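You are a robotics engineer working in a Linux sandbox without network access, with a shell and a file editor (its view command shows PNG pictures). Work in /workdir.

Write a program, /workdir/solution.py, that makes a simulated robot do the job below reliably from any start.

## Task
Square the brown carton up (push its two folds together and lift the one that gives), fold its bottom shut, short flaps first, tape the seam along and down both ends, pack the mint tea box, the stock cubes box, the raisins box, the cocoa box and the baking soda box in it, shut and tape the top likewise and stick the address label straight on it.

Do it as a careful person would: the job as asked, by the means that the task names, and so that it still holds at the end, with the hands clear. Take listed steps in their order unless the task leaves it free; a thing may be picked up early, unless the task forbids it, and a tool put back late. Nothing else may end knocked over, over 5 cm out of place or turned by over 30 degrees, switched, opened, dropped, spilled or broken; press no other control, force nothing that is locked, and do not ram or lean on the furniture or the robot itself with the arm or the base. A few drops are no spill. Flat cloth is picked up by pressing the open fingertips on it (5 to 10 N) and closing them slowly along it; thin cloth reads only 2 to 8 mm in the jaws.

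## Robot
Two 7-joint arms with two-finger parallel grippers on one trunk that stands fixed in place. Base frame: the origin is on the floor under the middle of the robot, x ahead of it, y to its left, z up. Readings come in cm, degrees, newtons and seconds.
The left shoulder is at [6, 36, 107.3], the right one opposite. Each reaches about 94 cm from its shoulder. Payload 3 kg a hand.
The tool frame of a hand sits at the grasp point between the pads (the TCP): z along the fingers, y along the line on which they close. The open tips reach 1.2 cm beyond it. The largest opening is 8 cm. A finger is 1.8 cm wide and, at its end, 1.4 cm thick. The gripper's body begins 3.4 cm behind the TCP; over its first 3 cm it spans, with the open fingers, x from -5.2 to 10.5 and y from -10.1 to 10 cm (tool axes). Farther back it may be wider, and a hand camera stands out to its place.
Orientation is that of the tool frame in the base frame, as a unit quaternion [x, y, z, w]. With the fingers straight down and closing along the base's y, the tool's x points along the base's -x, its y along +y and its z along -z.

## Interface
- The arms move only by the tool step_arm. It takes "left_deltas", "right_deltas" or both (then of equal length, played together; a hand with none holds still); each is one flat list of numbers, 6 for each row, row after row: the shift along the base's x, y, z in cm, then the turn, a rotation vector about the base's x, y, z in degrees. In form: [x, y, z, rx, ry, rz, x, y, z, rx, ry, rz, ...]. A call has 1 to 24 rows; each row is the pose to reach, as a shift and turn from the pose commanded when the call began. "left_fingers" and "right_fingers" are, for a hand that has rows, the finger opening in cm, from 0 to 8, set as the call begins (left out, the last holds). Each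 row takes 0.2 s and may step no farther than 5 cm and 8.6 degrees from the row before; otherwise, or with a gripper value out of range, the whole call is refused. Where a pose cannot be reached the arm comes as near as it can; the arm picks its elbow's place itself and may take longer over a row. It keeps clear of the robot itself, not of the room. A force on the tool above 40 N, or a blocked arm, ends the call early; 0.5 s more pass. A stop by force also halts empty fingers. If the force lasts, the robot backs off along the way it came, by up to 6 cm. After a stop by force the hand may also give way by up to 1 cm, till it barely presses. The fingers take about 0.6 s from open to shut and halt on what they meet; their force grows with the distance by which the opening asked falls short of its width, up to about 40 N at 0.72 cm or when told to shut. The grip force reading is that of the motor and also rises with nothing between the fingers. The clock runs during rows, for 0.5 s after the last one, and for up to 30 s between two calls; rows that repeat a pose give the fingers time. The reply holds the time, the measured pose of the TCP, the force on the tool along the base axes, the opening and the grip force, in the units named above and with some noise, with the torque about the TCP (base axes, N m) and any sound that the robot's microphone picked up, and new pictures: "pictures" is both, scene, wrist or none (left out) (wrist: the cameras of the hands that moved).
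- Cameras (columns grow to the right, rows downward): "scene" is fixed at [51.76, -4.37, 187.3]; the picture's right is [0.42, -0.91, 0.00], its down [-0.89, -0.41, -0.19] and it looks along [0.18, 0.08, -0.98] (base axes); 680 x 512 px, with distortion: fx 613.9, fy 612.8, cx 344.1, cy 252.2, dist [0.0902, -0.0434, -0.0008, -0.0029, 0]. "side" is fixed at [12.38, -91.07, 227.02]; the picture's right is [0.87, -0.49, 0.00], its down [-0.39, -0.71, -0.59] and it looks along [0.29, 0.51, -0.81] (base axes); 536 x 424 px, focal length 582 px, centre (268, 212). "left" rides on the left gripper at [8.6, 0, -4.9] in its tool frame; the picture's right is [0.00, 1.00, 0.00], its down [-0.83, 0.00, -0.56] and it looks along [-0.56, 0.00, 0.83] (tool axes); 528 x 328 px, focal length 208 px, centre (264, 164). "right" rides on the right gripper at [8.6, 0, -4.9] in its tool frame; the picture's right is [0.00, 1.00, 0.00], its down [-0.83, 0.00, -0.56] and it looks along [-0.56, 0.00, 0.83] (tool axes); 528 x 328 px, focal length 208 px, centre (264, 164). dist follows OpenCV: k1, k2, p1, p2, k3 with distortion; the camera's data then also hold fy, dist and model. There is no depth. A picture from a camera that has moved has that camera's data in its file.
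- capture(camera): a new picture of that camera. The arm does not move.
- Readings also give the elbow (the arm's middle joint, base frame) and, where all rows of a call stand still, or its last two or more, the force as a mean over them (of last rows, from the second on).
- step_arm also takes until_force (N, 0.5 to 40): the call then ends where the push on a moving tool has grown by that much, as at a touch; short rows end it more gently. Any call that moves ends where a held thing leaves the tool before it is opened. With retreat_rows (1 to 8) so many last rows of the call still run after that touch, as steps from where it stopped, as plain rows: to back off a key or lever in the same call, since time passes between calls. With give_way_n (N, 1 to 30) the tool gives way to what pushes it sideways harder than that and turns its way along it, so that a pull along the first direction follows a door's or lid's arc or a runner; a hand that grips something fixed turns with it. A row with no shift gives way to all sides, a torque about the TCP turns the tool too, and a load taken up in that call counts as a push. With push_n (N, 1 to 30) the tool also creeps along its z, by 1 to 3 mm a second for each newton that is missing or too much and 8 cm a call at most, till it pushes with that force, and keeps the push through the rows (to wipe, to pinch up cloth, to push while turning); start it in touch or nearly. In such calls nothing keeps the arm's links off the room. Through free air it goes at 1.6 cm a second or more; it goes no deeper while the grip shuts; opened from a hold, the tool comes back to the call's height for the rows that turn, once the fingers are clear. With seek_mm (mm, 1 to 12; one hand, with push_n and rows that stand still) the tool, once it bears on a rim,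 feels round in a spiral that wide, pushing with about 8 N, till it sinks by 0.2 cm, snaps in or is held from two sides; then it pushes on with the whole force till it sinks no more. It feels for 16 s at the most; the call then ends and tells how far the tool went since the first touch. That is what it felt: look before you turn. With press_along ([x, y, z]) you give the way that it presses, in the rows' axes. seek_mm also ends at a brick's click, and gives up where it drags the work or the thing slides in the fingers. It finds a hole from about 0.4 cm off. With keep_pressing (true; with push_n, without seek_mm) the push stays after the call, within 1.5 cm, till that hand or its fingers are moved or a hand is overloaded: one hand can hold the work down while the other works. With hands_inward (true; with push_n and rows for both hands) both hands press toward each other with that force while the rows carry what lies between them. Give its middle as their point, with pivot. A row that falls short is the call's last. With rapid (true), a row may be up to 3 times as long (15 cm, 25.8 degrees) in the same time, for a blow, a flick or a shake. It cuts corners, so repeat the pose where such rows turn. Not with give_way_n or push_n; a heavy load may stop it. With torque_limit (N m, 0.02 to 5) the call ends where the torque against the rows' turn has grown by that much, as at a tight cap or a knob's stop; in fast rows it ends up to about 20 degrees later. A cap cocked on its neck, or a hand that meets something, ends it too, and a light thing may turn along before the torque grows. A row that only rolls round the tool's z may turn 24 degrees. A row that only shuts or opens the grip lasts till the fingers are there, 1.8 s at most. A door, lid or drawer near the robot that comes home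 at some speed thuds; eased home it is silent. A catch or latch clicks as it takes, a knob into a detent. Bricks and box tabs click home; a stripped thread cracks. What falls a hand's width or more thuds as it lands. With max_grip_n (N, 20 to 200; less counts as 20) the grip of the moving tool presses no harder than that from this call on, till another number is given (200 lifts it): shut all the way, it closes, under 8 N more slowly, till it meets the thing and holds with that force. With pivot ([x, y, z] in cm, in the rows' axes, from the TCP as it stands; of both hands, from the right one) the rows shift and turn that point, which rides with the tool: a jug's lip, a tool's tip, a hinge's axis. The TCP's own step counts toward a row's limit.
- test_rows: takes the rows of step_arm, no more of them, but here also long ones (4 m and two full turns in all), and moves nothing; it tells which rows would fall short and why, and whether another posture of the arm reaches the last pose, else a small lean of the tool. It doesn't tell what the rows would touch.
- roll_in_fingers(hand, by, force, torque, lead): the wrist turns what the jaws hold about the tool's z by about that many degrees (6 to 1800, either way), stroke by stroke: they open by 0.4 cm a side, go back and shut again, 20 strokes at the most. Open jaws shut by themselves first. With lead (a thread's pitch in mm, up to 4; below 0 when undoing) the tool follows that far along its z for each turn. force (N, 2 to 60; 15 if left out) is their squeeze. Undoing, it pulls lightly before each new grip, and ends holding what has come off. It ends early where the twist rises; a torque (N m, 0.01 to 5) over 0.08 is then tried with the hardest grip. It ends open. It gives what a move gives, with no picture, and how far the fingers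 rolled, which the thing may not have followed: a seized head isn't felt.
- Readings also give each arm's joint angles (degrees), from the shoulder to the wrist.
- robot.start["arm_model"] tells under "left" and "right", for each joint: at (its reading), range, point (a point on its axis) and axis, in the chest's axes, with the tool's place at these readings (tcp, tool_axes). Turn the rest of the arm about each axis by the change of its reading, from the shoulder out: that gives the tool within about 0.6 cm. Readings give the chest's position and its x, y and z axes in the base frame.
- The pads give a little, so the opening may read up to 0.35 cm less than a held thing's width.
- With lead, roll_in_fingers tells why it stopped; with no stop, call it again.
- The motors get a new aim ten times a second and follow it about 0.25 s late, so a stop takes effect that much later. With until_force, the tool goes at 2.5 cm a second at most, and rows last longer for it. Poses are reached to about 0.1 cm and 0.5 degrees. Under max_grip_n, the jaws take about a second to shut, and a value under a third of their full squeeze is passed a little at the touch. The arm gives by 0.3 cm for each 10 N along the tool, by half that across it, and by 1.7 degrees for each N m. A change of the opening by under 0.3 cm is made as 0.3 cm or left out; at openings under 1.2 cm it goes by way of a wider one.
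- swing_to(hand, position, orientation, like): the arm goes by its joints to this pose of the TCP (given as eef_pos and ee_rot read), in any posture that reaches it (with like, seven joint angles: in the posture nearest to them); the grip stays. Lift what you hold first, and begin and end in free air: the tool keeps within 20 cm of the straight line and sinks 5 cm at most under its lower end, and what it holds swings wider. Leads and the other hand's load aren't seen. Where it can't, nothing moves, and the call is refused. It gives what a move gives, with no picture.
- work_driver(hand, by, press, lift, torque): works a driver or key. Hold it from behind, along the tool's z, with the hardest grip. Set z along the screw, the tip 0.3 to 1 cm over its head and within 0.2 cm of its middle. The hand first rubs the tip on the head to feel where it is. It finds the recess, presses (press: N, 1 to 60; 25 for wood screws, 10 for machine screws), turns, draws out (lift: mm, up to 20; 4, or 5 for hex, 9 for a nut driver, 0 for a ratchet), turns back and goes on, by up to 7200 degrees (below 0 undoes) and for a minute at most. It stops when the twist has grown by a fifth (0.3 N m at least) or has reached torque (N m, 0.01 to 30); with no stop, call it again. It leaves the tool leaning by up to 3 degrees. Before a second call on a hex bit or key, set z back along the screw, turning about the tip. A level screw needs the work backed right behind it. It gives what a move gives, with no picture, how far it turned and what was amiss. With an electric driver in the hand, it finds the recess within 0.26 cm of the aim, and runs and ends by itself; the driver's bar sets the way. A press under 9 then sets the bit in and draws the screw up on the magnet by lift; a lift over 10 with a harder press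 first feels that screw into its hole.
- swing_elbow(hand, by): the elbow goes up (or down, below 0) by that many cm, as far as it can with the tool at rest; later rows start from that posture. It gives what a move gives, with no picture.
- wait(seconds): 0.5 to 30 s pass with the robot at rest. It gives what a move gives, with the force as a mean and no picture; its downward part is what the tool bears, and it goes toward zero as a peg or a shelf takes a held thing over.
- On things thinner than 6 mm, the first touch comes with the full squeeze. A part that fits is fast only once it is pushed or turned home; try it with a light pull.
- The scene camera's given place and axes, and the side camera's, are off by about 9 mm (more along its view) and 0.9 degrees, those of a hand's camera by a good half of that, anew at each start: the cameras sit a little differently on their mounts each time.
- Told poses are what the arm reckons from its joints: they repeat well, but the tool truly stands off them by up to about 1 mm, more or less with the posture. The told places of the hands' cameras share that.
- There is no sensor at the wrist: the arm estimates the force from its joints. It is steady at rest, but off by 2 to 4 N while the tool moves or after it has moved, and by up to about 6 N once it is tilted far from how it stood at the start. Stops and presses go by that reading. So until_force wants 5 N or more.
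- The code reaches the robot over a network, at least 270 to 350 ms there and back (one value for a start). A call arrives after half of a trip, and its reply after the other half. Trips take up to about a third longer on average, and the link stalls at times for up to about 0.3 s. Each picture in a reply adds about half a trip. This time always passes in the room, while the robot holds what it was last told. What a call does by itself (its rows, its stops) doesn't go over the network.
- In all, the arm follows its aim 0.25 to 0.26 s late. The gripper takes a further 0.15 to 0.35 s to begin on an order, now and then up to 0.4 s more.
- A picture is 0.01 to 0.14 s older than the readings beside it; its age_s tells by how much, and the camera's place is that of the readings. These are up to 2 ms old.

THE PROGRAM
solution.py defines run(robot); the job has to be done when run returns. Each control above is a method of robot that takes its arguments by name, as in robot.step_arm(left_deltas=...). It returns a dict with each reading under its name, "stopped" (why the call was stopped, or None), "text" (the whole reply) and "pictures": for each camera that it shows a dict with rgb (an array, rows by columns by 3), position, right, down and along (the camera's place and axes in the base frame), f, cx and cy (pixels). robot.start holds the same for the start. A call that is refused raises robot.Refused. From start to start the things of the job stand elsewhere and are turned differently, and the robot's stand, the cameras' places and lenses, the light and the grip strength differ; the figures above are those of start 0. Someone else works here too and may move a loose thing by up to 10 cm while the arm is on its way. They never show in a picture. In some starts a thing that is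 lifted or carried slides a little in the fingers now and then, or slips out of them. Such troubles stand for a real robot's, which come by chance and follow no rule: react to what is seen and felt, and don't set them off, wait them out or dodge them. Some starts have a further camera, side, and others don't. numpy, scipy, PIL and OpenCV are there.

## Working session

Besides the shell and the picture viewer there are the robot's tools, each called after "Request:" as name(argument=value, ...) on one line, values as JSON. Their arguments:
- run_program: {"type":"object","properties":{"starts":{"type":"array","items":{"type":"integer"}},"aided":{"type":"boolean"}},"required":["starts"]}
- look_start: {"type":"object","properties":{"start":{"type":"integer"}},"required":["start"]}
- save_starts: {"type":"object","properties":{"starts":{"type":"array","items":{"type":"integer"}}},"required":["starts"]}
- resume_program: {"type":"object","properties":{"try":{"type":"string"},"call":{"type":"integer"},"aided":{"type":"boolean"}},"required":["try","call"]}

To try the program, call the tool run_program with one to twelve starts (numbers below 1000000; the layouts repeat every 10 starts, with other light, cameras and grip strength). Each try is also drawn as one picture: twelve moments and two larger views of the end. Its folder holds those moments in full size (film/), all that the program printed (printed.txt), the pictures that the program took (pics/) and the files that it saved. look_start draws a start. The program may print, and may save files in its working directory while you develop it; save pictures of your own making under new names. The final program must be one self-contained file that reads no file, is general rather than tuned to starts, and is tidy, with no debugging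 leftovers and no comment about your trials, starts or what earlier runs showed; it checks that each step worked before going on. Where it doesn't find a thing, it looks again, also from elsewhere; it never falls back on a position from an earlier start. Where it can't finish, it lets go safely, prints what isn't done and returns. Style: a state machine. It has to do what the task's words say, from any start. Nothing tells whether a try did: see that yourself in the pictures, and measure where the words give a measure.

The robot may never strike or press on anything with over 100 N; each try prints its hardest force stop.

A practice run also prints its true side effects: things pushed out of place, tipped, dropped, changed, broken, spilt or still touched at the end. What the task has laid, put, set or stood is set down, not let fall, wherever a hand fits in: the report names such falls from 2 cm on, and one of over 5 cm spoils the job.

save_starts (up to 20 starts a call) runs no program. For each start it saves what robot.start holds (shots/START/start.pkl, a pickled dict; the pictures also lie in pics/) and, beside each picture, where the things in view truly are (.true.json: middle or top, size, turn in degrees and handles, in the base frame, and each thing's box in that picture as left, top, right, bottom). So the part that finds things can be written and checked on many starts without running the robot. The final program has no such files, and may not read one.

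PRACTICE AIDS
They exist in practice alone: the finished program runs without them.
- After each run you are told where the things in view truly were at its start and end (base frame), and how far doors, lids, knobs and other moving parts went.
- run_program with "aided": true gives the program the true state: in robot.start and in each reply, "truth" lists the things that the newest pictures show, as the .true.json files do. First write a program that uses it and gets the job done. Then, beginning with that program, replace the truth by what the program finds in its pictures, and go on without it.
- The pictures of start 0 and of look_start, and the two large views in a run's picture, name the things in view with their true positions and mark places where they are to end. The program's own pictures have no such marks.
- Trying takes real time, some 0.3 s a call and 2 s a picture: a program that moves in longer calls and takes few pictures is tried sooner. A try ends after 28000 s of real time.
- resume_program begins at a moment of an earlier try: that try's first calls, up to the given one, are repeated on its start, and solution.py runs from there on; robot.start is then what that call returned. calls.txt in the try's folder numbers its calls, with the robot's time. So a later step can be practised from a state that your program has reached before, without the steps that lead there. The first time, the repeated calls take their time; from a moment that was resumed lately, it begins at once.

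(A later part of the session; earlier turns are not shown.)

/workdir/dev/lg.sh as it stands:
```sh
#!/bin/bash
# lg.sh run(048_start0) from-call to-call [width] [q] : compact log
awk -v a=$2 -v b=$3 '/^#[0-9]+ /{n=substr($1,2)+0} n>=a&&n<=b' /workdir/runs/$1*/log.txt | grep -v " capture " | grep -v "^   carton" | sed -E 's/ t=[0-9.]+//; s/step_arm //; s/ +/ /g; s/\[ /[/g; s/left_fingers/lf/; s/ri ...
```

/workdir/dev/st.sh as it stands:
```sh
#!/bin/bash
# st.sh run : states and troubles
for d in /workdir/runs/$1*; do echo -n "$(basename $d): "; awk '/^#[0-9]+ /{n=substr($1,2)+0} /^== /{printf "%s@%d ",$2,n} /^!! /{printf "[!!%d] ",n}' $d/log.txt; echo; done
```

Request:
run_program(starts=[80,81,82,83,84,85,86,87,88,89])

```text
start 80: the program ran to its end; ended at 1302 s after 576 calls; force stops 0; side effects: none; picture: runs/106_start80/film.png
truly, at the start (base frame, cm): brown carton middle [72.5, 9.3, 74.2], turned -103.0 degrees; mint tea box middle [76.3, 29.6, 76.0], turned 160.0 degrees; brown carton inside top [68.2, 10.3, 81.8], turned -103.0 degrees; stock cubes box middle [65.1, 37.7, 75.3], turned 131.0 degrees; raisins box middle [93.8, 38.0, 75.6], turned -46.0 degrees; cocoa box middle [76.9, 38.8, 76.0], turned 24.0 degrees; baking soda box middle [88.9, 29.0, 75.5], turned 17.0 degrees; address label middle [62.3, -39.7, 81.5], turned -101.0 degrees; brown carton back bottom flap middle [60.5, -3.4, 75.1], turned to 0.0 degrees (shut 90.0, open 0.0); brown carton right bottom flap middle [60.1, -6.9, 74.4], turned to -0.0 degrees (shut 90.0, open 0.0); brown carton back wall middle [69.1, -5.4, 75.1], turned to 178.0 degrees (shut 90.0, open 0.0); brown carton right wall middle [68.4, -8.8, 74.4], turned to 2.0 degrees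 (shut 90.0, open 0.0); brown carton front bottom flap middle [63.8, 11.2, 74.2], turned to 0.0 degrees (shut 90.0, open 0.0); brown carton left bottom flap middle [65.0, 14.6, 74.8], turned to 0.0 degrees (shut 90.0, open 0.0); brown carton right top flap middle [76.6, -10.7, 74.4], turned to -0.0 degrees (shut 90.0, open 0.0); brown carton back top flap middle [77.8, -7.3, 75.1], turned to 0.0 degrees (shut 90.0, open 0.0)
truly, at the end (base frame, cm): brown carton middle [68.8, 6.2, 79.2], turned -9.0 degrees; mint tea box middle [68.5, 2.3, 76.3], turned -99.0 degrees; brown carton inside top [67.6, -1.4, 74.8], turned -9.0 degrees; stock cubes box middle [67.4, -5.2, 75.6], turned -99.0 degrees; raisins box middle [67.3, -5.5, 78.5], turned -99.0 degrees; cocoa box middle [68.6, 2.5, 80.3], turned 81.0 degrees; baking soda box middle [67.3, -5.6, 81.6], turned 81.0 degrees; address label middle [68.5, 2.0, 84.5], turned -99.0 degrees; label feeder middle [64.9, -40.1, 77.7], turned -101.0 degrees
truly, parts that move: brown carton back bottom flap turns from 90 (shut) to 0 (open) degrees: 0 at the start, -2.3 to 90.4 on the way, 90 at the end; brown carton right bottom flap turns from 90 (shut) to 0 (open) degrees: -0 at the start, -0 to 152.8 on the way, 89.7 at the end; brown carton back wall turns from 90 (shut) to 0 (open) degrees: 178 at the start, 45 to 178 on the way, 92.6 at the end; brown carton right wall turns from 90 (shut) to 0 (open) degrees: 2 at the start, 2 to 135 on the way, 87.4 at the end; brown carton front bottom flap turns from 90 (shut) to 0 (open) degrees: 0 at the start, -1.5 to 90.4 on the way, 90 at the end; brown carton left bottom flap turns from 90 (shut) to 0 (open) degrees: 0 at the start, 0 to 156.8 on the way, 91.5 at the end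; brown carton right top flap turns from 90 (shut) to 0 (open) degrees: -0 at the start, -38.6 to 152.9 on the way, 92.3 at the end; brown carton back top flap turns from 90 (shut) to 0 (open) degrees: 0 at the start, -85 to 90.4 on the way, 90.3 at the end
make_room: a move ended early: stopped in row 1 (left hand): the held thing left the tool; the commanded pose is now the measured one
make_room: a move ended early: stopped in row 3 (left hand): the held thing left the tool; the commanded pose is now the measured one
pack: a move ended early: stopped in row 3 (left hand): the held thing left the tool; the commanded pose is now the measured one
pack: a move ended early: stopped in row 6 (left hand): the held thing left the tool; the commanded pose is now the measured one
pack: a move ended early: stopped in row 4 (left hand): the held thing left the tool; the commanded pose is now the measured one
pack: a move ended early: stopped in row 23 (left hand): the held thing left the tool; the commanded pose is now the measured one
pack: the baking soda is not in the fingers
The carton is packed, taped and labelled.

start 81: the program ran to its end; ended at 1172 s after 505 calls; force stops 0; side effects: none; picture: runs/106_start81/film.png
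truly, at the start (base frame, cm): brown carton middle [71.0, 15.5, 74.2], turned -90.0 degrees; mint tea box middle [83.2, 30.3, 76.0], turned 168.0 degrees; brown carton inside top [66.5, 15.5, 81.8], turned -90.0 degrees; stock cubes box middle [59.7, 45.1, 75.3], turned 111.0 degrees; raisins box middle [69.4, 36.4, 75.6], turned 167.0 degrees; cocoa box middle [82.6, 39.1, 76.0], turned 175.0 degrees; baking soda box middle [89.3, 21.3, 75.5], turned -49.0 degrees; address label middle [74.1, -33.5, 81.5], turned -95.0 degrees; brown carton back bottom flap middle [62.1, 0.5, 75.1], turned to 0.0 degrees (shut 90.0, open 0.0); brown carton right bottom flap middle [62.5, -3.0, 74.4], turned to -0.0 degrees (shut 90.0, open 0.0); brown carton back wall middle [71.0, 0.5, 75.1], turned to 178.0 degrees (shut 90.0, open 0.0); green tape gun middle [70.5, -17.2, 76.9], turned -7.0 degrees; brown carton front bottom flap middle [62.1, 15.5, 74.2], turned to 0.0 degrees (shut 90.0, open 0.0); brown carton left bottom flap middle [62.5, 19.0, 74.8], turned to 0.0 degrees (shut 90.0, open 0.0); brown carton back top flap middle [79.9, 0.5, 75.1], turned to 0.0 degrees (shut 90.0, open 0.0); brown carton left wall middle [71.0, 19.0, 74.8], turned to 2.0 degrees (shut 90.0, open 0.0)
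truly, at the end (base frame, cm): brown carton middle [62.9, 10.5, 79.2], turned -8.0 degrees; mint tea box middle [62.7, 6.8, 76.3], turned -98.0 degrees; brown carton inside top [61.8, 2.9, 74.8], turned -8.0 degrees; stock cubes box middle [61.6, -1.0, 75.6], turned -98.0 degrees; raisins box middle [61.6, -1.1, 78.5], turned -98.0 degrees; cocoa box middle [62.8, 6.7, 80.3], turned -98.0 degrees; baking soda box middle [61.5, -1.3, 81.6], turned -98.0 degrees; address label middle [62.0, 6.4, 84.5], turned -99.0 degrees; brown carton left top flap middle [54.8, 4.0, 83.6], turned to 94.1 degrees (shut 90.0, open 0.0); yellow ramekin middle [61.0, -48.0, 75.6], turned -90.0 degrees; brown carton left wall middle [51.1, 4.4, 79.2], turned to 87.5 degrees (shut 90.0, open 0.0); brown carton front top flap middle [62.4, 6.7, 84.3], turned to 90.4 degrees (shut 90.0, open 0.0); drawer peg middle [59.0, -61.9, 78.9], turned -90.0 degrees
truly, parts that move: brown carton back bottom flap turns from 90 (shut) to 0 (open) degrees: 0 at the start, -2.2 to 90.4 on the way, 90 at the end; brown carton right bottom flap turns from 90 (shut) to 0 (open) degrees: -0 at the start, -0 to 153.3 on the way, 89.8 at the end; brown carton back wall turns from 90 (shut) to 0 (open) degrees: 178 at the start, 45 to 178 on the way, 92.5 at the end; brown carton front bottom flap turns from 90 (shut) to 0 (open) degrees: 0 at the start, -1.4 to 90.4 on the way, 90 at the end; brown carton left bottom flap turns from 90 (shut) to 0 (open) degrees: 0 at the start, 0 to 154.6 on the way, 90.3 at the end; brown carton back top flap turns from 90 (shut) to 0 (open) degrees: 0 at the start, -85.4 to 90.4 on the way, 90.3 at the end; brown carton left wall turns from 90 (shut) to 0 (open) degrees: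 2 at the start, 2 to 135 on the way, 87.5 at the end; brown carton right wall turns from 90 (shut) to 0 (open) degrees: 2 at the start, 2 to 135 on the way, 87.4 at the end
make_room: the mint tea is not in the fingers
(test: stacks swapped in memory)
start_tape: a move ended early: stopped in row 5 (right hand): the held thing left the tool; the commanded pose is now the measured one
return_gun: a move ended early: stopped in row 21 (right hand): the held thing left the tool; the commanded pose is now the measured one
The carton is packed, taped and labelled.

start 82: the program ran to its end; ended at 983 s after 438 calls; force stops 1, the hardest at 40 N; side effects: none; picture: runs/106_start82/film.png
truly, at the start (base frame, cm): brown carton middle [67.9, -2.0, 74.2], turned -70.0 degrees; mint tea box middle [75.6, 26.7, 76.0], turned -86.0 degrees; brown carton inside top [63.7, -3.5, 81.8], turned -70.0 degrees; stock cubes box middle [63.5, 16.4, 75.3], turned -5.0 degrees; raisins box middle [65.0, 30.9, 75.6], turned 44.0 degrees; cocoa box middle [92.5, 30.8, 76.0], turned 11.0 degrees; baking soda box middle [88.5, 19.9, 75.5], turned 106.0 degrees; address label middle [65.4, -49.0, 81.5], turned -90.0 degrees; brown carton back bottom flap middle [64.6, -19.1, 75.1], turned to 0.0 degrees (shut 90.0, open 0.0); brown carton back wall middle [73.0, -16.1, 75.1], turned to 178.0 degrees (shut 90.0, open 0.0); brown carton right bottom flap middle [66.2, -22.3, 74.4], turned to -0.0 degrees (shut 90.0, open 0.0); brown carton right wall middle [74.2, -19.4, 74.4], turned to 2.0 degrees (shut 90.0, open 0.0); brown carton back top flap middle [81.3, -13.0, 75.1], turned to 0.0 degrees (shut 90.0, open 0.0); brown carton front bottom flap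 middle [59.5, -5.0, 74.2], turned to 0.0 degrees (shut 90.0, open 0.0); brown carton left bottom flap middle [58.7, -1.6, 74.8], turned to 0.0 degrees (shut 90.0, open 0.0); green tape gun middle [78.1, -33.3, 76.9], turned -2.0 degrees
truly, at the end (base frame, cm): brown carton middle [67.9, 4.7, 79.2], turned -8.0 degrees; mint tea box middle [67.7, 0.9, 76.3], turned -98.0 degrees; brown carton inside top [66.8, -2.9, 74.8], turned -8.0 degrees; stock cubes box middle [66.7, -6.8, 75.6], turned 82.0 degrees; raisins box middle [66.6, -7.1, 78.5], turned 82.0 degrees; cocoa box middle [67.8, 0.7, 80.3], turned 82.0 degrees; baking soda box middle [66.7, -7.0, 81.6], turned 82.0 degrees; address label middle [66.8, 0.7, 84.5], turned -98.0 degrees
truly, parts that move: brown carton back bottom flap turns from 90 (shut) to 0 (open) degrees: 0 at the start, -2.4 to 90.4 on the way, 90 at the end; brown carton back wall turns from 90 (shut) to 0 (open) degrees: 178 at the start, 45 to 178 on the way, 92.5 at the end; brown carton right bottom flap turns from 90 (shut) to 0 (open) degrees: -0 at the start, -0 to 154.9 on the way, 90.4 at the end; brown carton right wall turns from 90 (shut) to 0 (open) degrees: 2 at the start, 2 to 135 on the way, 87.5 at the end; brown carton back top flap turns from 90 (shut) to 0 (open) degrees: 0 at the start, -84.3 to 90.3 on the way, 90.2 at the end; brown carton front bottom flap turns from 90 (shut) to 0 (open) degrees: 0 at the start, -1.4 to 90.4 on the way, 90 at the end; brown carton left bottom flap turns from 90 (shut) to 0 (open) degrees: 0 at the start, 0 to 153.9 on the way, 89.7 at the end; brown carton left wall turns from 90 (shut) to 0 (open) degrees: 2 at the start, 2 to 135 on the way, 87.5 at the end
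The carton is packed, taped and labelled.

start 83: the program ran to its end; ended at 1106 s after 475 calls; force stops 0; side effects: none; picture: runs/106_start83/film.png
truly, at the start (base frame, cm): brown carton middle [71.0, 20.5, 74.2], turned -90.0 degrees; mint tea box middle [57.7, 35.3, 76.0], turned -165.0 degrees; brown carton inside top [66.5, 20.5, 81.8], turned -90.0 degrees; stock cubes box middle [62.7, 50.3, 75.3], turned -129.0 degrees; raisins box middle [88.7, 26.0, 75.6], turned -89.0 degrees; cocoa box middle [69.6, 39.8, 76.0], turned -124.0 degrees; baking soda box middle [84.0, 48.5, 75.5], turned -159.0 degrees; address label middle [61.5, -28.0, 81.5], turned -90.0 degrees; brown carton right bottom flap middle [62.5, 2.0, 74.4], turned to -0.0 degrees (shut 90.0, open 0.0); brown carton back bottom flap middle [62.1, 5.5, 75.1], turned to 0.0 degrees (shut 90.0, open 0.0); label feeder middle [64.1, -28.0, 77.7], turned -90.0 degrees; brown carton back wall middle [71.0, 5.5, 75.1], turned to 178.0 degrees (shut 90.0, open 0.0); green tape gun middle [72.9, -14.5, 76.9], turned 0.0 degrees; brown carton left bottom flap middle [62.5, 24.0, 74.8], turned to 0.0 degrees (shut 90.0, open 0.0); brown carton front bottom flap middle [62.1, 20.5, 74.2], turned to 0.0 degrees (shut 90.0, open 0.0); brown carton back top flap middle [79.9, 5.5, 75.1], turned to 0.0 degrees (shut 90.0, open 0.0)
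truly, at the end (base frame, cm): brown carton middle [62.9, 13.5, 79.2], turned -12.0 degrees; mint tea box middle [62.5, 9.8, 76.3], turned -102.0 degrees; brown carton inside top [61.3, 6.0, 74.8], turned -12.0 degrees; stock cubes box middle [60.9, 2.2, 75.6], turned -102.0 degrees; raisins box middle [60.8, 1.9, 78.5], turned 78.0 degrees; cocoa box middle [62.5, 9.8, 80.3], turned 78.0 degrees; baking soda box middle [60.9, 1.8, 81.6], turned 78.0 degrees; address label middle [63.5, 9.0, 84.5], turned -101.0 degrees; brown carton left top flap middle [54.4, 7.6, 83.5], turned to 96.8 degrees (shut 90.0, open 0.0); brown carton left wall middle [50.7, 8.2, 79.2], turned to 87.5 degrees (shut 90.0, open 0.0); label feeder middle [64.1, -28.0, 77.7], turned -90.0 degrees; yellow ramekin middle [61.0, -43.0, 75.6], turned -90.0 degrees; brown carton front top flap middle [62.1, 9.8, 84.3], turned to 90.4 degrees (shut 90.0, open 0.0); drawer peg middle [59.0, -56.9, 78.9], turned -90.0 degrees; drawer peg middle [59.0, -61.1, 78.9], turned -90.0 degrees
truly, parts that move: brown carton right bottom flap turns from 90 (shut) to 0 (open) degrees: -0 at the start, -0 to 156 on the way, 91 at the end; brown carton back bottom flap turns from 90 (shut) to 0 (open) degrees: 0 at the start, -2.3 to 90.4 on the way, 90 at the end; brown carton back wall turns from 90 (shut) to 0 (open) degrees: 178 at the start, 45 to 178 on the way, 92.5 at the end; brown carton left bottom flap turns from 90 (shut) to 0 (open) degrees: 0 at the start, 0 to 151.2 on the way, 89.7 at the end; brown carton front bottom flap turns from 90 (shut) to 0 (open) degrees: 0 at the start, -1.4 to 90.4 on the way, 90 at the end; brown carton back top flap turns from 90 (shut) to 0 (open) degrees: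 0 at the start, -83.5 to 90.4 on the way, 90.2 at the end; brown carton left wall turns from 90 (shut) to 0 (open) degrees: 2 at the start, 2 to 135 on the way, 87.5 at the end; brown carton right wall turns from 90 (shut) to 0 (open) degrees: 2 at the start, 2 to 135 on the way, 87.5 at the end
lay_label: a move ended early: stopped in row 3 (right hand): the held thing left the tool; the commanded pose is now the measured one
The carton is packed, taped and labelled.

start 84: the program ran to its end; ended at 1056 s after 475 calls; force stops 0; side effects: none; picture: runs/106_start84/film.png
truly, at the start (base frame, cm): mint tea box middle [86.2, 22.9, 76.0], turned 31.0 degrees; brown carton inside top [61.2, 16.1, 81.8], turned -94.0 degrees; stock cubes box middle [67.4, 44.1, 75.3], turned -78.0 degrees; raisins box middle [84.2, 9.3, 75.6], turned 16.0 degrees; cocoa box middle [78.7, 45.8, 76.0], turned -113.0 degrees; baking soda box middle [91.5, 34.9, 75.5], turned -95.0 degrees; address label middle [61.5, -33.0, 81.5], turned -90.0 degrees; brown carton back bottom flap middle [55.6, 1.5, 75.1], turned to 0.0 degrees (shut 90.0, open 0.0); brown carton right bottom flap middle [55.8, -2.0, 74.4], turned to -0.0 degrees (shut 90.0, open 0.0); brown carton left bottom flap middle [57.4, 19.9, 74.8], turned to 0.0 degrees (shut 90.0, open 0.0); brown carton front bottom flap middle [56.8, 16.5, 74.2], turned to 0.0 degrees (shut 90.0, open 0.0); brown carton right wall middle [64.2, -2.7, 74.4], turned to 2.0 degrees (shut 90.0, open 0.0); brown carton back wall middle [64.5, 0.8, 75.1], turned to 178.0 degrees (shut 90.0, open 0.0); brown carton left wall middle [65.9, 19.3, 74.8], turned to 2.0 degrees (shut 90.0, open 0.0)
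truly, at the end (base frame, cm): brown carton middle [64.0, 8.5, 79.2], turned -12.0 degrees; mint tea box middle [63.6, 4.7, 76.3], turned 78.0 degrees; brown carton inside top [62.4, 1.0, 74.8], turned -12.0 degrees; stock cubes box middle [61.8, -2.8, 75.6], turned 78.0 degrees; raisins box middle [62.0, -3.1, 78.5], turned 78.0 degrees; cocoa box middle [63.7, 4.8, 80.3], turned -102.0 degrees; baking soda box middle [62.0, -3.2, 81.6], turned 78.0 degrees; address label middle [64.3, 4.0, 84.5], turned -102.0 degrees; label feeder middle [64.0, -33.0, 77.7], turned -90.0 degrees; yellow ramekin middle [61.0, -48.0, 75.6], turned -90.0 degrees; brown carton left top flap middle [55.5, 2.6, 83.6], turned to 94.6 degrees (shut 90.0, open 0.0); brown carton left wall middle [51.7, 3.2, 79.2], turned to 87.4 degrees (shut 90.0, open 0.0); drawer peg middle [59.0, -61.9, 78.9], turned -90.0 degrees
truly, parts that move: brown carton back bottom flap turns from 90 (shut) to 0 (open) degrees: 0 at the start, -2.6 to 90.4 on the way, 90 at the end; brown carton right bottom flap turns from 90 (shut) to 0 (open) degrees: -0 at the start, -0 to 157.4 on the way, 91.6 at the end; brown carton left bottom flap turns from 90 (shut) to 0 (open) degrees: 0 at the start, 0 to 151.4 on the way, 89.7 at the end; brown carton front bottom flap turns from 90 (shut) to 0 (open) degrees: 0 at the start, -1.4 to 90.3 on the way, 90 at the end; brown carton right wall turns from 90 (shut) to 0 (open) degrees: 2 at the start, 2 to 135 on the way, 87.4 at the end; brown carton back wall turns from 90 (shut) to 0 (open) degrees: 178 at the start, 45 to 178 on the way, 92.6 at the end; brown carton left wall turns from 90 (shut) to 0 (open) degrees: 2 at the start, 2 to 135 on the way, 87.4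 at the end; brown carton right top flap turns from 90 (shut) to 0 (open) degrees: -0 at the start, -39.8 to 150.9 on the way, 91 at the end
(test: stacks swapped in memory)
The carton is packed, taped and labelled.

start 85: the program ran to its end; ended at 991 s after 444 calls; force stops 0; side effects: none; picture: runs/106_start85/film.png
truly, at the start (base frame, cm): mint tea box middle [62.8, 29.2, 76.0], turned 9.0 degrees; brown carton inside top [66.5, 10.5, 81.8], turned -90.0 degrees; stock cubes box middle [54.2, 34.7, 75.3], turned 86.0 degrees; raisins box middle [75.8, 28.9, 75.6], turned 68.0 degrees; cocoa box middle [81.0, 42.4, 76.0], turned 73.0 degrees; baking soda box middle [87.4, 31.5, 75.5], turned -64.0 degrees; address label middle [61.5, -38.0, 81.5], turned -90.0 degrees; brown carton right bottom flap middle [62.5, -8.0, 74.4], turned to -0.0 degrees (shut 90.0, open 0.0); brown carton back bottom flap middle [62.1, -4.5, 75.1], turned to 0.0 degrees (shut 90.0, open 0.0); brown carton back wall middle [71.0, -4.5, 75.1], turned to 178.0 degrees (shut 90.0, open 0.0); green tape gun middle [72.9, -24.5, 76.9], turned 0.0 degrees; label feeder middle [64.1, -38.0, 77.7], turned -90.0 degrees; brown carton back top flap middle [79.9, -4.5, 75.1], turned to 0.0 degrees (shut 90.0, open 0.0); brown carton front bottom flap middle [62.1, 10.5, 74.2], turned to 0.0 degrees (shut 90.0, open 0.0); brown carton left bottom flap middle [62.5, 14.0, 74.8], turned to 0.0 degrees (shut 90.0, open 0.0); brown carton left wall middle [71.0, 14.0, 74.8], turned to 2.0 degrees (shut 90.0, open 0.0)
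truly, at the end (base frame, cm): brown carton middle [66.3, 5.9, 79.2], turned -8.0 degrees; mint tea box middle [66.1, 2.1, 76.3], turned -98.0 degrees; brown carton inside top [65.3, -1.7, 74.8], turned -8.0 degrees; stock cubes box middle [65.0, -5.6, 75.6], turned 82.0 degrees; raisins box middle [65.0, -5.8, 78.5], turned 82.0 degrees; cocoa box middle [66.1, 2.1, 80.3], turned 82.0 degrees; baking soda box middle [64.9, -5.9, 81.6], turned -98.0 degrees; address label middle [65.3, 2.0, 84.5], turned -98.0 degrees; label feeder middle [64.0, -38.0, 77.7], turned -90.0 degrees; yellow ramekin middle [61.0, -53.0, 75.6], turned -90.0 degrees
truly, parts that move: brown carton right bottom flap turns from 90 (shut) to 0 (open) degrees: -0 at the start, -0 to 155.4 on the way, 90.6 at the end; brown carton back bottom flap turns from 90 (shut) to 0 (open) degrees: 0 at the start, -2.3 to 90.4 on the way, 90 at the end; brown carton back wall turns from 90 (shut) to 0 (open) degrees: 178 at the start, 45 to 178 on the way, 92.6 at the end; brown carton back top flap turns from 90 (shut) to 0 (open) degrees: 0 at the start, -84.5 to 90.3 on the way, 90.2 at the end; brown carton front bottom flap turns from 90 (shut) to 0 (open) degrees: 0 at the start, -1.4 to 90.4 on the way, 90.1 at the end; brown carton left bottom flap turns from 90 (shut) to 0 (open) degrees: 0 at the start, 0 to 155.4 on the way, 90.6 at the end; brown carton left wall turns from 90 (shut) to 0 (open) degrees: 2 at the start, 2 to 135 on the way, 87.4 at the end; brown carton left top flap turns from 90 (shut) to 0 (open) degrees: 0 at the start, -37.9 to 159.8 on the way, 96.6 at the end
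pack: the stock cubes is not in the fingers
The carton is packed, taped and labelled.

start 86: the program ran to its end; ended at 1375 s after 589 calls; force stops 0; side effects: none; picture: runs/106_start86/film.png
truly, at the start (base frame, cm): brown carton middle [64.7, 11.6, 74.2], turned -82.0 degrees; mint tea box middle [60.7, 31.1, 76.0], turned 122.0 degrees; brown carton inside top [60.3, 11.0, 81.8], turned -82.0 degrees; stock cubes box middle [58.1, 41.6, 75.3], turned -165.0 degrees; raisins box middle [73.4, 32.3, 75.6], turned 95.0 degrees; cocoa box middle [70.2, 41.3, 76.0], turned -153.0 degrees; baking soda box middle [86.9, 29.4, 75.5], turned 37.0 degrees; address label middle [63.2, -39.3, 81.5], turned -84.0 degrees; brown carton back bottom flap middle [58.1, -4.5, 75.1], turned to 0.0 degrees (shut 90.0, open 0.0); brown carton back wall middle [66.9, -3.2, 75.1], turned to 178.0 degrees (shut 90.0, open 0.0); brown carton back top flap middle [75.6, -1.9, 75.1], turned to 0.0 degrees (shut 90.0, open 0.0); brown carton front bottom flap middle [55.9, 10.4, 74.2], turned to 0.0 degrees (shut 90.0, open 0.0); brown carton left bottom flap middle [55.8, 13.9, 74.8], turned to 0.0 degrees (shut 90.0, open 0.0); brown carton left wall middle [64.2, 15.1, 74.8], turned to 2.0 degrees (shut 90.0, open 0.0); green tape gun middle [69.1, -23.8, 76.9], turned -1.0 degrees; brown carton front top flap middle [73.5, 12.9, 74.2], turned to 0.0 degrees (shut 90.0, open 0.0)
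truly, at the end (base frame, cm): brown carton middle [65.3, 5.6, 79.2], turned -9.0 degrees; mint tea box middle [65.0, 1.9, 76.3], turned 81.0 degrees; brown carton inside top [64.1, -2.0, 74.8], turned -9.0 degrees; stock cubes box middle [63.9, -5.9, 75.6], turned 81.0 degrees; raisins box middle [63.8, -6.1, 78.5], turned -99.0 degrees; cocoa box middle [65.1, 1.8, 80.3], turned 81.0 degrees; baking soda box middle [63.9, -6.2, 81.6], turned -99.0 degrees; address label middle [65.1, 1.6, 84.5], turned -98.0 degrees; label feeder middle [65.8, -39.1, 77.7], turned -84.0 degrees; yellow ramekin middle [61.0, -53.0, 75.6], turned -90.0 degrees
truly, parts that move: brown carton back bottom flap turns from 90 (shut) to 0 (open) degrees: 0 at the start, -2.3 to 90.5 on the way, 90 at the end; brown carton back wall turns from 90 (shut) to 0 (open) degrees: 178 at the start, 45 to 178 on the way, 92.5 at the end; brown carton back top flap turns from 90 (shut) to 0 (open) degrees: 0 at the start, -85.4 to 90.4 on the way, 90.2 at the end; brown carton front bottom flap turns from 90 (shut) to 0 (open) degrees: 0 at the start, -1.4 to 90.4 on the way, 90 at the end; brown carton left bottom flap turns from 90 (shut) to 0 (open) degrees: 0 at the start, 0 to 151.7 on the way, 89.7 at the end; brown carton left wall turns from 90 (shut) to 0 (open) degrees: 2 at the start, 2 to 135 on the way, 87.5 at the end; brown carton front top flap turns from 90 (shut) to 0 (open) degrees: 0 at the start, -84.2 to 90.4 on the way, 90.4 at the end; brown carton right bottom flap turns from 90 (shut) to 0 (open) degrees: -0 at the start, -0 to 157.7 on the way, 92.2 at the end
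make_room: a move ended early: stopped in row 8 (left hand): the held thing left the tool; the commanded pose is now the measured one
start_tape: the tape does not stick
start_tape: the gun has left the fingers
The carton is packed, taped and labelled.

start 87: the program ran to its end; ended at 1062 s after 461 calls; force stops 0; side effects: none; picture: runs/106_start87/film.png
truly, at the start (base frame, cm): brown carton middle [68.4, 10.9, 74.2], turned -78.0 degrees; mint tea box middle [63.6, 31.1, 76.0], turned 95.0 degrees; brown carton inside top [64.0, 10.0, 81.8], turned -78.0 degrees; stock cubes box middle [92.8, 29.0, 75.3], turned 89.0 degrees; raisins box middle [77.1, 30.0, 75.6], turned 73.0 degrees; cocoa box middle [74.3, 39.8, 76.0], turned -95.0 degrees; baking soda box middle [92.9, 38.8, 75.5], turned -155.0 degrees; address label middle [66.5, -39.2, 81.5], turned -99.0 degrees; brown carton back bottom flap middle [62.7, -5.6, 75.1], turned to 0.0 degrees (shut 90.0, open 0.0); brown carton front bottom flap middle [59.7, 9.1, 74.2], turned to 0.0 degrees (shut 90.0, open 0.0); brown carton left bottom flap middle [59.3, 12.6, 74.8], turned to 0.0 degrees (shut 90.0, open 0.0); brown carton left wall middle [67.7, 14.3, 74.8], turned to 2.0 degrees (shut 90.0, open 0.0); brown carton back wall middle [71.4, -3.8, 75.1], turned to 178.0 degrees (shut 90.0, open 0.0); brown carton right wall middle [72.1, -7.2, 74.4], turned to 2.0 degrees (shut 90.0, open 0.0); brown carton left top flap middle [76.0, 16.1, 74.8], turned to 0.0 degrees (shut 90.0, open 0.0); brown carton front top flap middle [77.1, 12.7, 74.2], turned to 0.0 degrees (shut 90.0, open 0.0)
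truly, at the end (base frame, cm): brown carton middle [66.7, 5.1, 79.2], turned -8.0 degrees; mint tea box middle [66.3, 1.4, 76.3], turned 82.0 degrees; brown carton inside top [65.7, -2.5, 74.8], turned -8.0 degrees; stock cubes box middle [65.3, -6.4, 75.6], turned 82.0 degrees; raisins box middle [65.2, -6.6, 78.5], turned 82.0 degrees; cocoa box middle [66.4, 1.3, 80.3], turned -98.0 degrees; baking soda box middle [65.2, -6.7, 81.6], turned 82.0 degrees; address label middle [66.3, 0.9, 84.5], turned -98.0 degrees; label feeder middle [69.1, -39.6, 77.7], turned -99.0 degrees
truly, parts that move: brown carton back bottom flap turns from 90 (shut) to 0 (open) degrees: 0 at the start, -2.3 to 90.4 on the way, 90 at the end; brown carton front bottom flap turns from 90 (shut) to 0 (open) degrees: 0 at the start, -1.4 to 90.4 on the way, 90 at the end; brown carton left bottom flap turns from 90 (shut) to 0 (open) degrees: 0 at the start, 0 to 156.8 on the way, 91.4 at the end; brown carton left wall turns from 90 (shut) to 0 (open) degrees: 2 at the start, 2 to 135 on the way, 87.5 at the end; brown carton back wall turns from 90 (shut) to 0 (open) degrees: 178 at the start, 45 to 178 on the way, 92.5 at the end; brown carton right wall turns from 90 (shut) to 0 (open) degrees: 2 at the start, 2 to 135 on the way, 87.4 at the end; brown carton left top flap turns from 90 (shut) to 0 (open) degrees: 0 at the start, -38.9 to 159.1 on the way, 96.2 at the end; brown carton front top flap turns from 90 (shut) to 0 (open) degrees: 0 at the start, -82.5 to 90.5 on the way, 90.4 at the end
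(test: stacks swapped in memory)
The carton is packed, taped and labelled.

start 88: the program ran to its end; ended at 1089 s after 486 calls; force stops 0; side effects: none; picture: runs/106_start88/film.png
truly, at the start (base frame, cm): brown carton middle [71.0, 10.5, 74.2], turned -90.0 degrees; mint tea box middle [67.2, 27.9, 76.0], turned 135.0 degrees; brown carton inside top [66.6, 10.5, 81.8], turned -90.0 degrees; stock cubes box middle [90.6, 25.7, 75.3], turned 81.0 degrees; raisins box middle [58.2, 30.1, 75.6], turned -82.0 degrees; cocoa box middle [71.9, 39.6, 76.0], turned -143.0 degrees; baking soda box middle [55.1, 16.6, 75.5], turned 72.0 degrees; address label middle [66.9, -38.9, 81.5], turned -106.0 degrees; brown carton back bottom flap middle [62.1, -4.5, 75.1], turned to 0.0 degrees (shut 90.0, open 0.0); brown carton back wall middle [71.0, -4.5, 75.1], turned to 178.0 degrees (shut 90.0, open 0.0); green tape gun middle [77.3, -21.5, 76.9], turned -2.0 degrees; brown carton back top flap middle [79.9, -4.5, 75.1], turned to 0.0 degrees (shut 90.0, open 0.0); brown carton front bottom flap middle [62.1, 10.5, 74.2], turned to 0.0 degrees (shut 90.0, open 0.0); label feeder middle [69.4, -39.7, 77.7], turned -106.0 degrees; brown carton left bottom flap middle [62.5, 14.0, 74.8], turned to 0.0 degrees (shut 90.0, open 0.0); brown carton left wall middle [71.0, 14.0, 74.8], turned to 2.0 degrees (shut 90.0, open 0.0)
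truly, at the end (base frame, cm): brown carton middle [66.3, 6.9, 79.2], turned -8.0 degrees; mint tea box middle [66.0, 3.2, 76.4], turned 82.0 degrees; brown carton inside top [65.2, -0.7, 74.8], turned -8.0 degrees; stock cubes box middle [65.0, -4.6, 75.6], turned 82.0 degrees; raisins box middle [65.0, -4.8, 78.5], turned 82.0 degrees; cocoa box middle [66.1, 3.1, 80.3], turned 82.0 degrees; baking soda box middle [65.1, -4.9, 81.6], turned 82.0 degrees; address label middle [66.1, 2.8, 84.5], turned -98.0 degrees; yellow ramekin middle [61.0, -53.0, 75.6], turned -90.0 degrees; label feeder middle [69.4, -39.7, 77.7], turned -106.0 degrees
truly, parts that move: brown carton back bottom flap turns from 90 (shut) to 0 (open) degrees: 0 at the start, -2.3 to 90.4 on the way, 90 at the end; brown carton back wall turns from 90 (shut) to 0 (open) degrees: 178 at the start, 45 to 178 on the way, 92.5 at the end; brown carton back top flap turns from 90 (shut) to 0 (open) degrees: 0 at the start, -85.7 to 90.4 on the way, 90.2 at the end; brown carton front bottom flap turns from 90 (shut) to 0 (open) degrees: 0 at the start, -1.4 to 90.4 on the way, 90 at the end; brown carton left bottom flap turns from 90 (shut) to 0 (open) degrees: 0 at the start, 0 to 152.7 on the way, 89.7 at the end; brown carton left wall turns from 90 (shut) to 0 (open) degrees: 2 at the start, 2 to 135 on the way, 87.5 at the end; brown carton right bottom flap turns from 90 (shut) to 0 (open) degrees: -0 at the start, -0 to 155 on the way, 90.4 at the end; brown carton right wall turns from 90 (shut) to 0 (open) degrees: 2 at the start, 2 to 135 on the way, 87.5 at the end
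pack: the fingers do not get round the mint tea box
The carton is packed, taped and labelled.

start 89: the program ran to its end; ended at 1588 s after 598 calls; force stops 0; side effects: none; picture: runs/106_start89/film.png
truly, at the start (base frame, cm): brown carton middle [71.0, 5.5, 74.2], turned -90.0 degrees; mint tea box middle [88.3, 26.6, 76.0], turned 0.0 degrees; brown carton inside top [66.5, 5.5, 81.8], turned -90.0 degrees; stock cubes box middle [63.3, 37.8, 75.3], turned -98.0 degrees; raisins box middle [73.5, 26.0, 75.6], turned -38.0 degrees; cocoa box middle [83.9, 36.7, 76.0], turned -64.0 degrees; baking soda box middle [89.7, 19.0, 75.5], turned -88.0 degrees; address label middle [61.5, -43.0, 81.5], turned -90.0 degrees; brown carton back bottom flap middle [62.1, -9.5, 75.1], turned to 0.0 degrees (shut 90.0, open 0.0); brown carton back wall middle [71.0, -9.5, 75.1], turned to 178.0 degrees (shut 90.0, open 0.0); brown carton back top flap middle [79.9, -9.5, 75.1], turned to 0.0 degrees (shut 90.0, open 0.0); green tape gun middle [72.9, -29.5, 76.9], turned 0.0 degrees; brown carton front bottom flap middle [62.1, 5.5, 74.2], turned to 0.0 degrees (shut 90.0, open 0.0); brown carton left bottom flap middle [62.5, 9.0, 74.8], turned to 0.0 degrees (shut 90.0, open 0.0); brown carton left wall middle [71.0, 9.0, 74.8], turned to 2.0 degrees (shut 90.0, open 0.0); brown carton front top flap middle [79.9, 5.5, 74.2], turned to 0.0 degrees (shut 90.0, open 0.0)
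truly, at the end (base frame, cm): brown carton middle [65.5, 6.0, 86.6], turned 171.0 degrees; mint tea box middle [88.3, 26.6, 76.0], turned 0.0 degrees; brown carton inside top [64.3, -1.6, 91.1], turned 171.0 degrees; stock cubes box middle [63.3, 37.8, 75.3], turned -98.0 degrees; raisins box middle [73.5, 26.0, 75.6], turned -38.0 degrees; cocoa box middle [83.9, 36.7, 76.0], turned -64.0 degrees; baking soda box middle [89.7, 19.0, 75.5], turned -88.0 degrees; address label middle [61.5, -43.0, 81.5], turned -90.0 degrees; label feeder middle [64.1, -43.0, 77.7], turned -90.0 degrees; brown carton back wall middle [62.5, -9.0, 86.6], turned to 92.5 degrees (shut 90.0, open 0.0); brown carton back bottom flap middle [63.1, -5.3, 91.7], turned to 90.4 degrees (shut 90.0, open 0.0); brown carton right bottom flap middle [56.7, -0.5, 91.0], turned to 94.3 degrees (shut 90.0, open 0.0); brown carton right wall middle [52.9, 0.3, 86.6], turned to 87.5 degrees (shut 90.0, open 0.0); green tape gun middle [64.5, -23.2, 76.9], turned 1.0 degrees
truly, parts that move: brown carton back bottom flap turns from 90 (shut) to 0 (open) degrees: 0 at the start, -2.3 to 90.4 on the way, 90.4 at the end; brown carton back wall turns from 90 (shut) to 0 (open) degrees: 178 at the start, 45 to 178 on the way, 92.5 at the end; brown carton back top flap turns from 90 (shut) to 0 (open) degrees: 0 at the start, 0 to 1.4 on the way, 1.4 at the end; brown carton front bottom flap turns from 90 (shut) to 0 (open) degrees: 0 at the start, -1.4 to 90.4 on the way, 90.3 at the end; brown carton left bottom flap turns from 90 (shut) to 0 (open) degrees: 0 at the start, 0 to 154.1 on the way, 92.9 at the end; brown carton left wall turns from 90 (shut) to 0 (open) degrees: 2 at the start, 2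 to 135 on the way, 87.5 at the end; brown carton front top flap turns from 90 (shut) to 0 (open) degrees: 0 at the start, 0 to 0.9 on the way, 0.1 at the end; brown carton right bottom flap turns from 90 (shut) to 0 (open) degrees: -0 at the start, -0 to 156.4 on the way, 94.3 at the end
start_tape: the gun has slid in the fingers
take_gun: the gun lies askew in the fingers
take_gun: the gun lies askew in the fingers
take_gun: the gun lies askew in the fingers
check_tape: tape is missing
return_gun: the fingers do not get round the tape gun
check_tape: tape is missing
take_gun: the gun lies askew in the fingers
take_gun: the gun lies askew in the fingers
take_gun: the gun lies askew in the fingers
take_gun: the gun lies askew in the fingers
Not done: tape its bottom; pack the boxes; fold its top shut; tape its top; stick the label on
```

```bash
cd /workdir; dev/st.sh 106_start89; dev/st.sh 106_start83 | tail -c 300; dev/lg.sh 106_start83 440 475 260 | grep -v "fit " | tail -32
```

```text
106_start89: survey@0 make_room@14 slide_flat@14 make_room@24 slide_flat@24 square_up@24 stand_up@41 fold_short_flaps@60 fold_long_flaps@70 take_gun@81 start_tape@97 [!!107] recover@107 find_gun@118 find_gun@130 find_gun@146 take_gun@153 [!!168] recover@168 find_gun@178 take_gun@184 [!!192] recover@192 find_gun@202 find_gun@218 take_gun@224 [!!240] recover@240 find_gun@250 take_gun@256 start_tape@264 tape_seam@279 end_tape@289 return_gun@312 check_tape@323 [!!334] recover@334 take_gun@339 start_tape@355 tape_seam@370 end_tape@380 return_gun@401 [!!408] recover@408 find_gun@413 take_gun@419 return_gun@436 check_tape@446 [!!456] recover@456 take_gun@461 [!!476] recover@476 find_gun@486 take_gun@492 [!!508] recover@508 find_gun@518 find_gun@530 find_gun@546 take_gun@553 [!!568] recover@568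 find_gun@578 take_gun@584 [!!592] 
ver@164 check_turn@179 spread_flaps@187 pack@206 pack@222 pack@239 pack@252 pack@270 pack@287 fold_short_flaps@309 fold_long_flaps@319 take_gun@331 start_tape@363 tape_seam@378 end_tape@388 return_gun@399 check_tape@410 take_label@420 lay_label@433 [!!440] recover@440 lay_label@445 press_label@454 
!! a move ended early: stopped in row 3 (right hand): the held thing left the tool; 
== recover
#441 |l p=[36.0 34.0 106.] F=[-0.5 -0.7 -2.2] |r p=[35.9 -33.9 106.1] F=[1.6 1.5 -0.2] 
#442 |l p=[56.0 22.1 100.6] F=[0.8 -0.4 -0.1] |r p=[50.0 -7.0 100.6] F=[-0.6 -0.5 -0.3] 
== lay_label
#446 |l p=[35.9 52.0 106.0] F=[1.1 -1.0 0.0] 
#447 |r p=[57.6 10.2 105.4] F=[-2.0 0.3 2.2] 
#448 |r p=[57.6 10.2 97.4] F=[-2.6 1.5 2.6] 
#450 |r p=[58.1 10.1 88.0] F=[-0.3 1.0 2.6] 
#451 |r p=[57.9 10.1 87.6] F=[-0.1 0.1 2.3] 
#452 rf=2.0 |r p=[57.9 10.1 87.6] F=[-0.1 0.2 2.3] 
#453 |r p=[52.8 11.1 88.2] F=[-0.5 0.8 1.5] 
#454 |r p=[48.0 12.0 93.4] F=[-1.0 1.2 0.7] 
== press_label
#455 |l p=[56.1 22.2 100.6] F=[-0.2 0.1 0.4] |r p=[50.1 -7.0 100.6] F=[-1.4 1.1 -0.2] 
#459 rf=3.0 |r p=[68.3 8.0 87.8] F=[0.1 0.3 0.2] 
#460 |r p=[68.3 8.0 85.7] F=[-3.3 -2.1 10.3] 
#461 |r p=[68.3 8.0 86.7] F=[0.9 -0.4 0.3] 
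#462 |r p=[66.7 8.3 85.7] F=[-0.4 -1.2 7.9] 
#463 |r p=[66.6 8.3 86.7] F=[0.2 -0.4 -0.3] 
#464 |r p=[65.0 8.7 85.7] F=[-3.7 -1.0 8.5] 
#465 |r p=[65.0 8.7 86.8] F=[-0.7 0.6 -0.1] 
#466 |r p=[63.4 9.0 85.7] F=[-1.8 -1.7 10.2] 
#467 |r p=[63.4 8.9 86.7] F=[0.5 -0.1 -0.7] 
#468 |r p=[61.8 9.3 85.7] F=[-1.9 -1.8 9.4] 
#469 |r p=[61.7 9.2 86.7] F=[0.4 0.3 -0.7] 
#470 |r p=[60.1 9.6 85.7] F=[-3.5 -2.4 10.2] 
#471 |r p=[60.1 9.6 86.7] F=[1.5 0.1 -1.8] 
#472 |r p=[58.5 9.9 85.7] F=[-2.3 -3.1 8.9] 
#473 |r p=[58.4 9.9 86.7] F=[0.6 -0.2 0.3] 
#474 |l p=[36.0 34.0 105.9] F=[1.1 0.3 -0.2] |r p=[36.0 -34.0 105.9] F=[0.2 0.4 -0.4] 
#475 swing_to hand=right |r p=[35.9 -34.0 106.0] F=[0.6 -0.2 1.3] 
```

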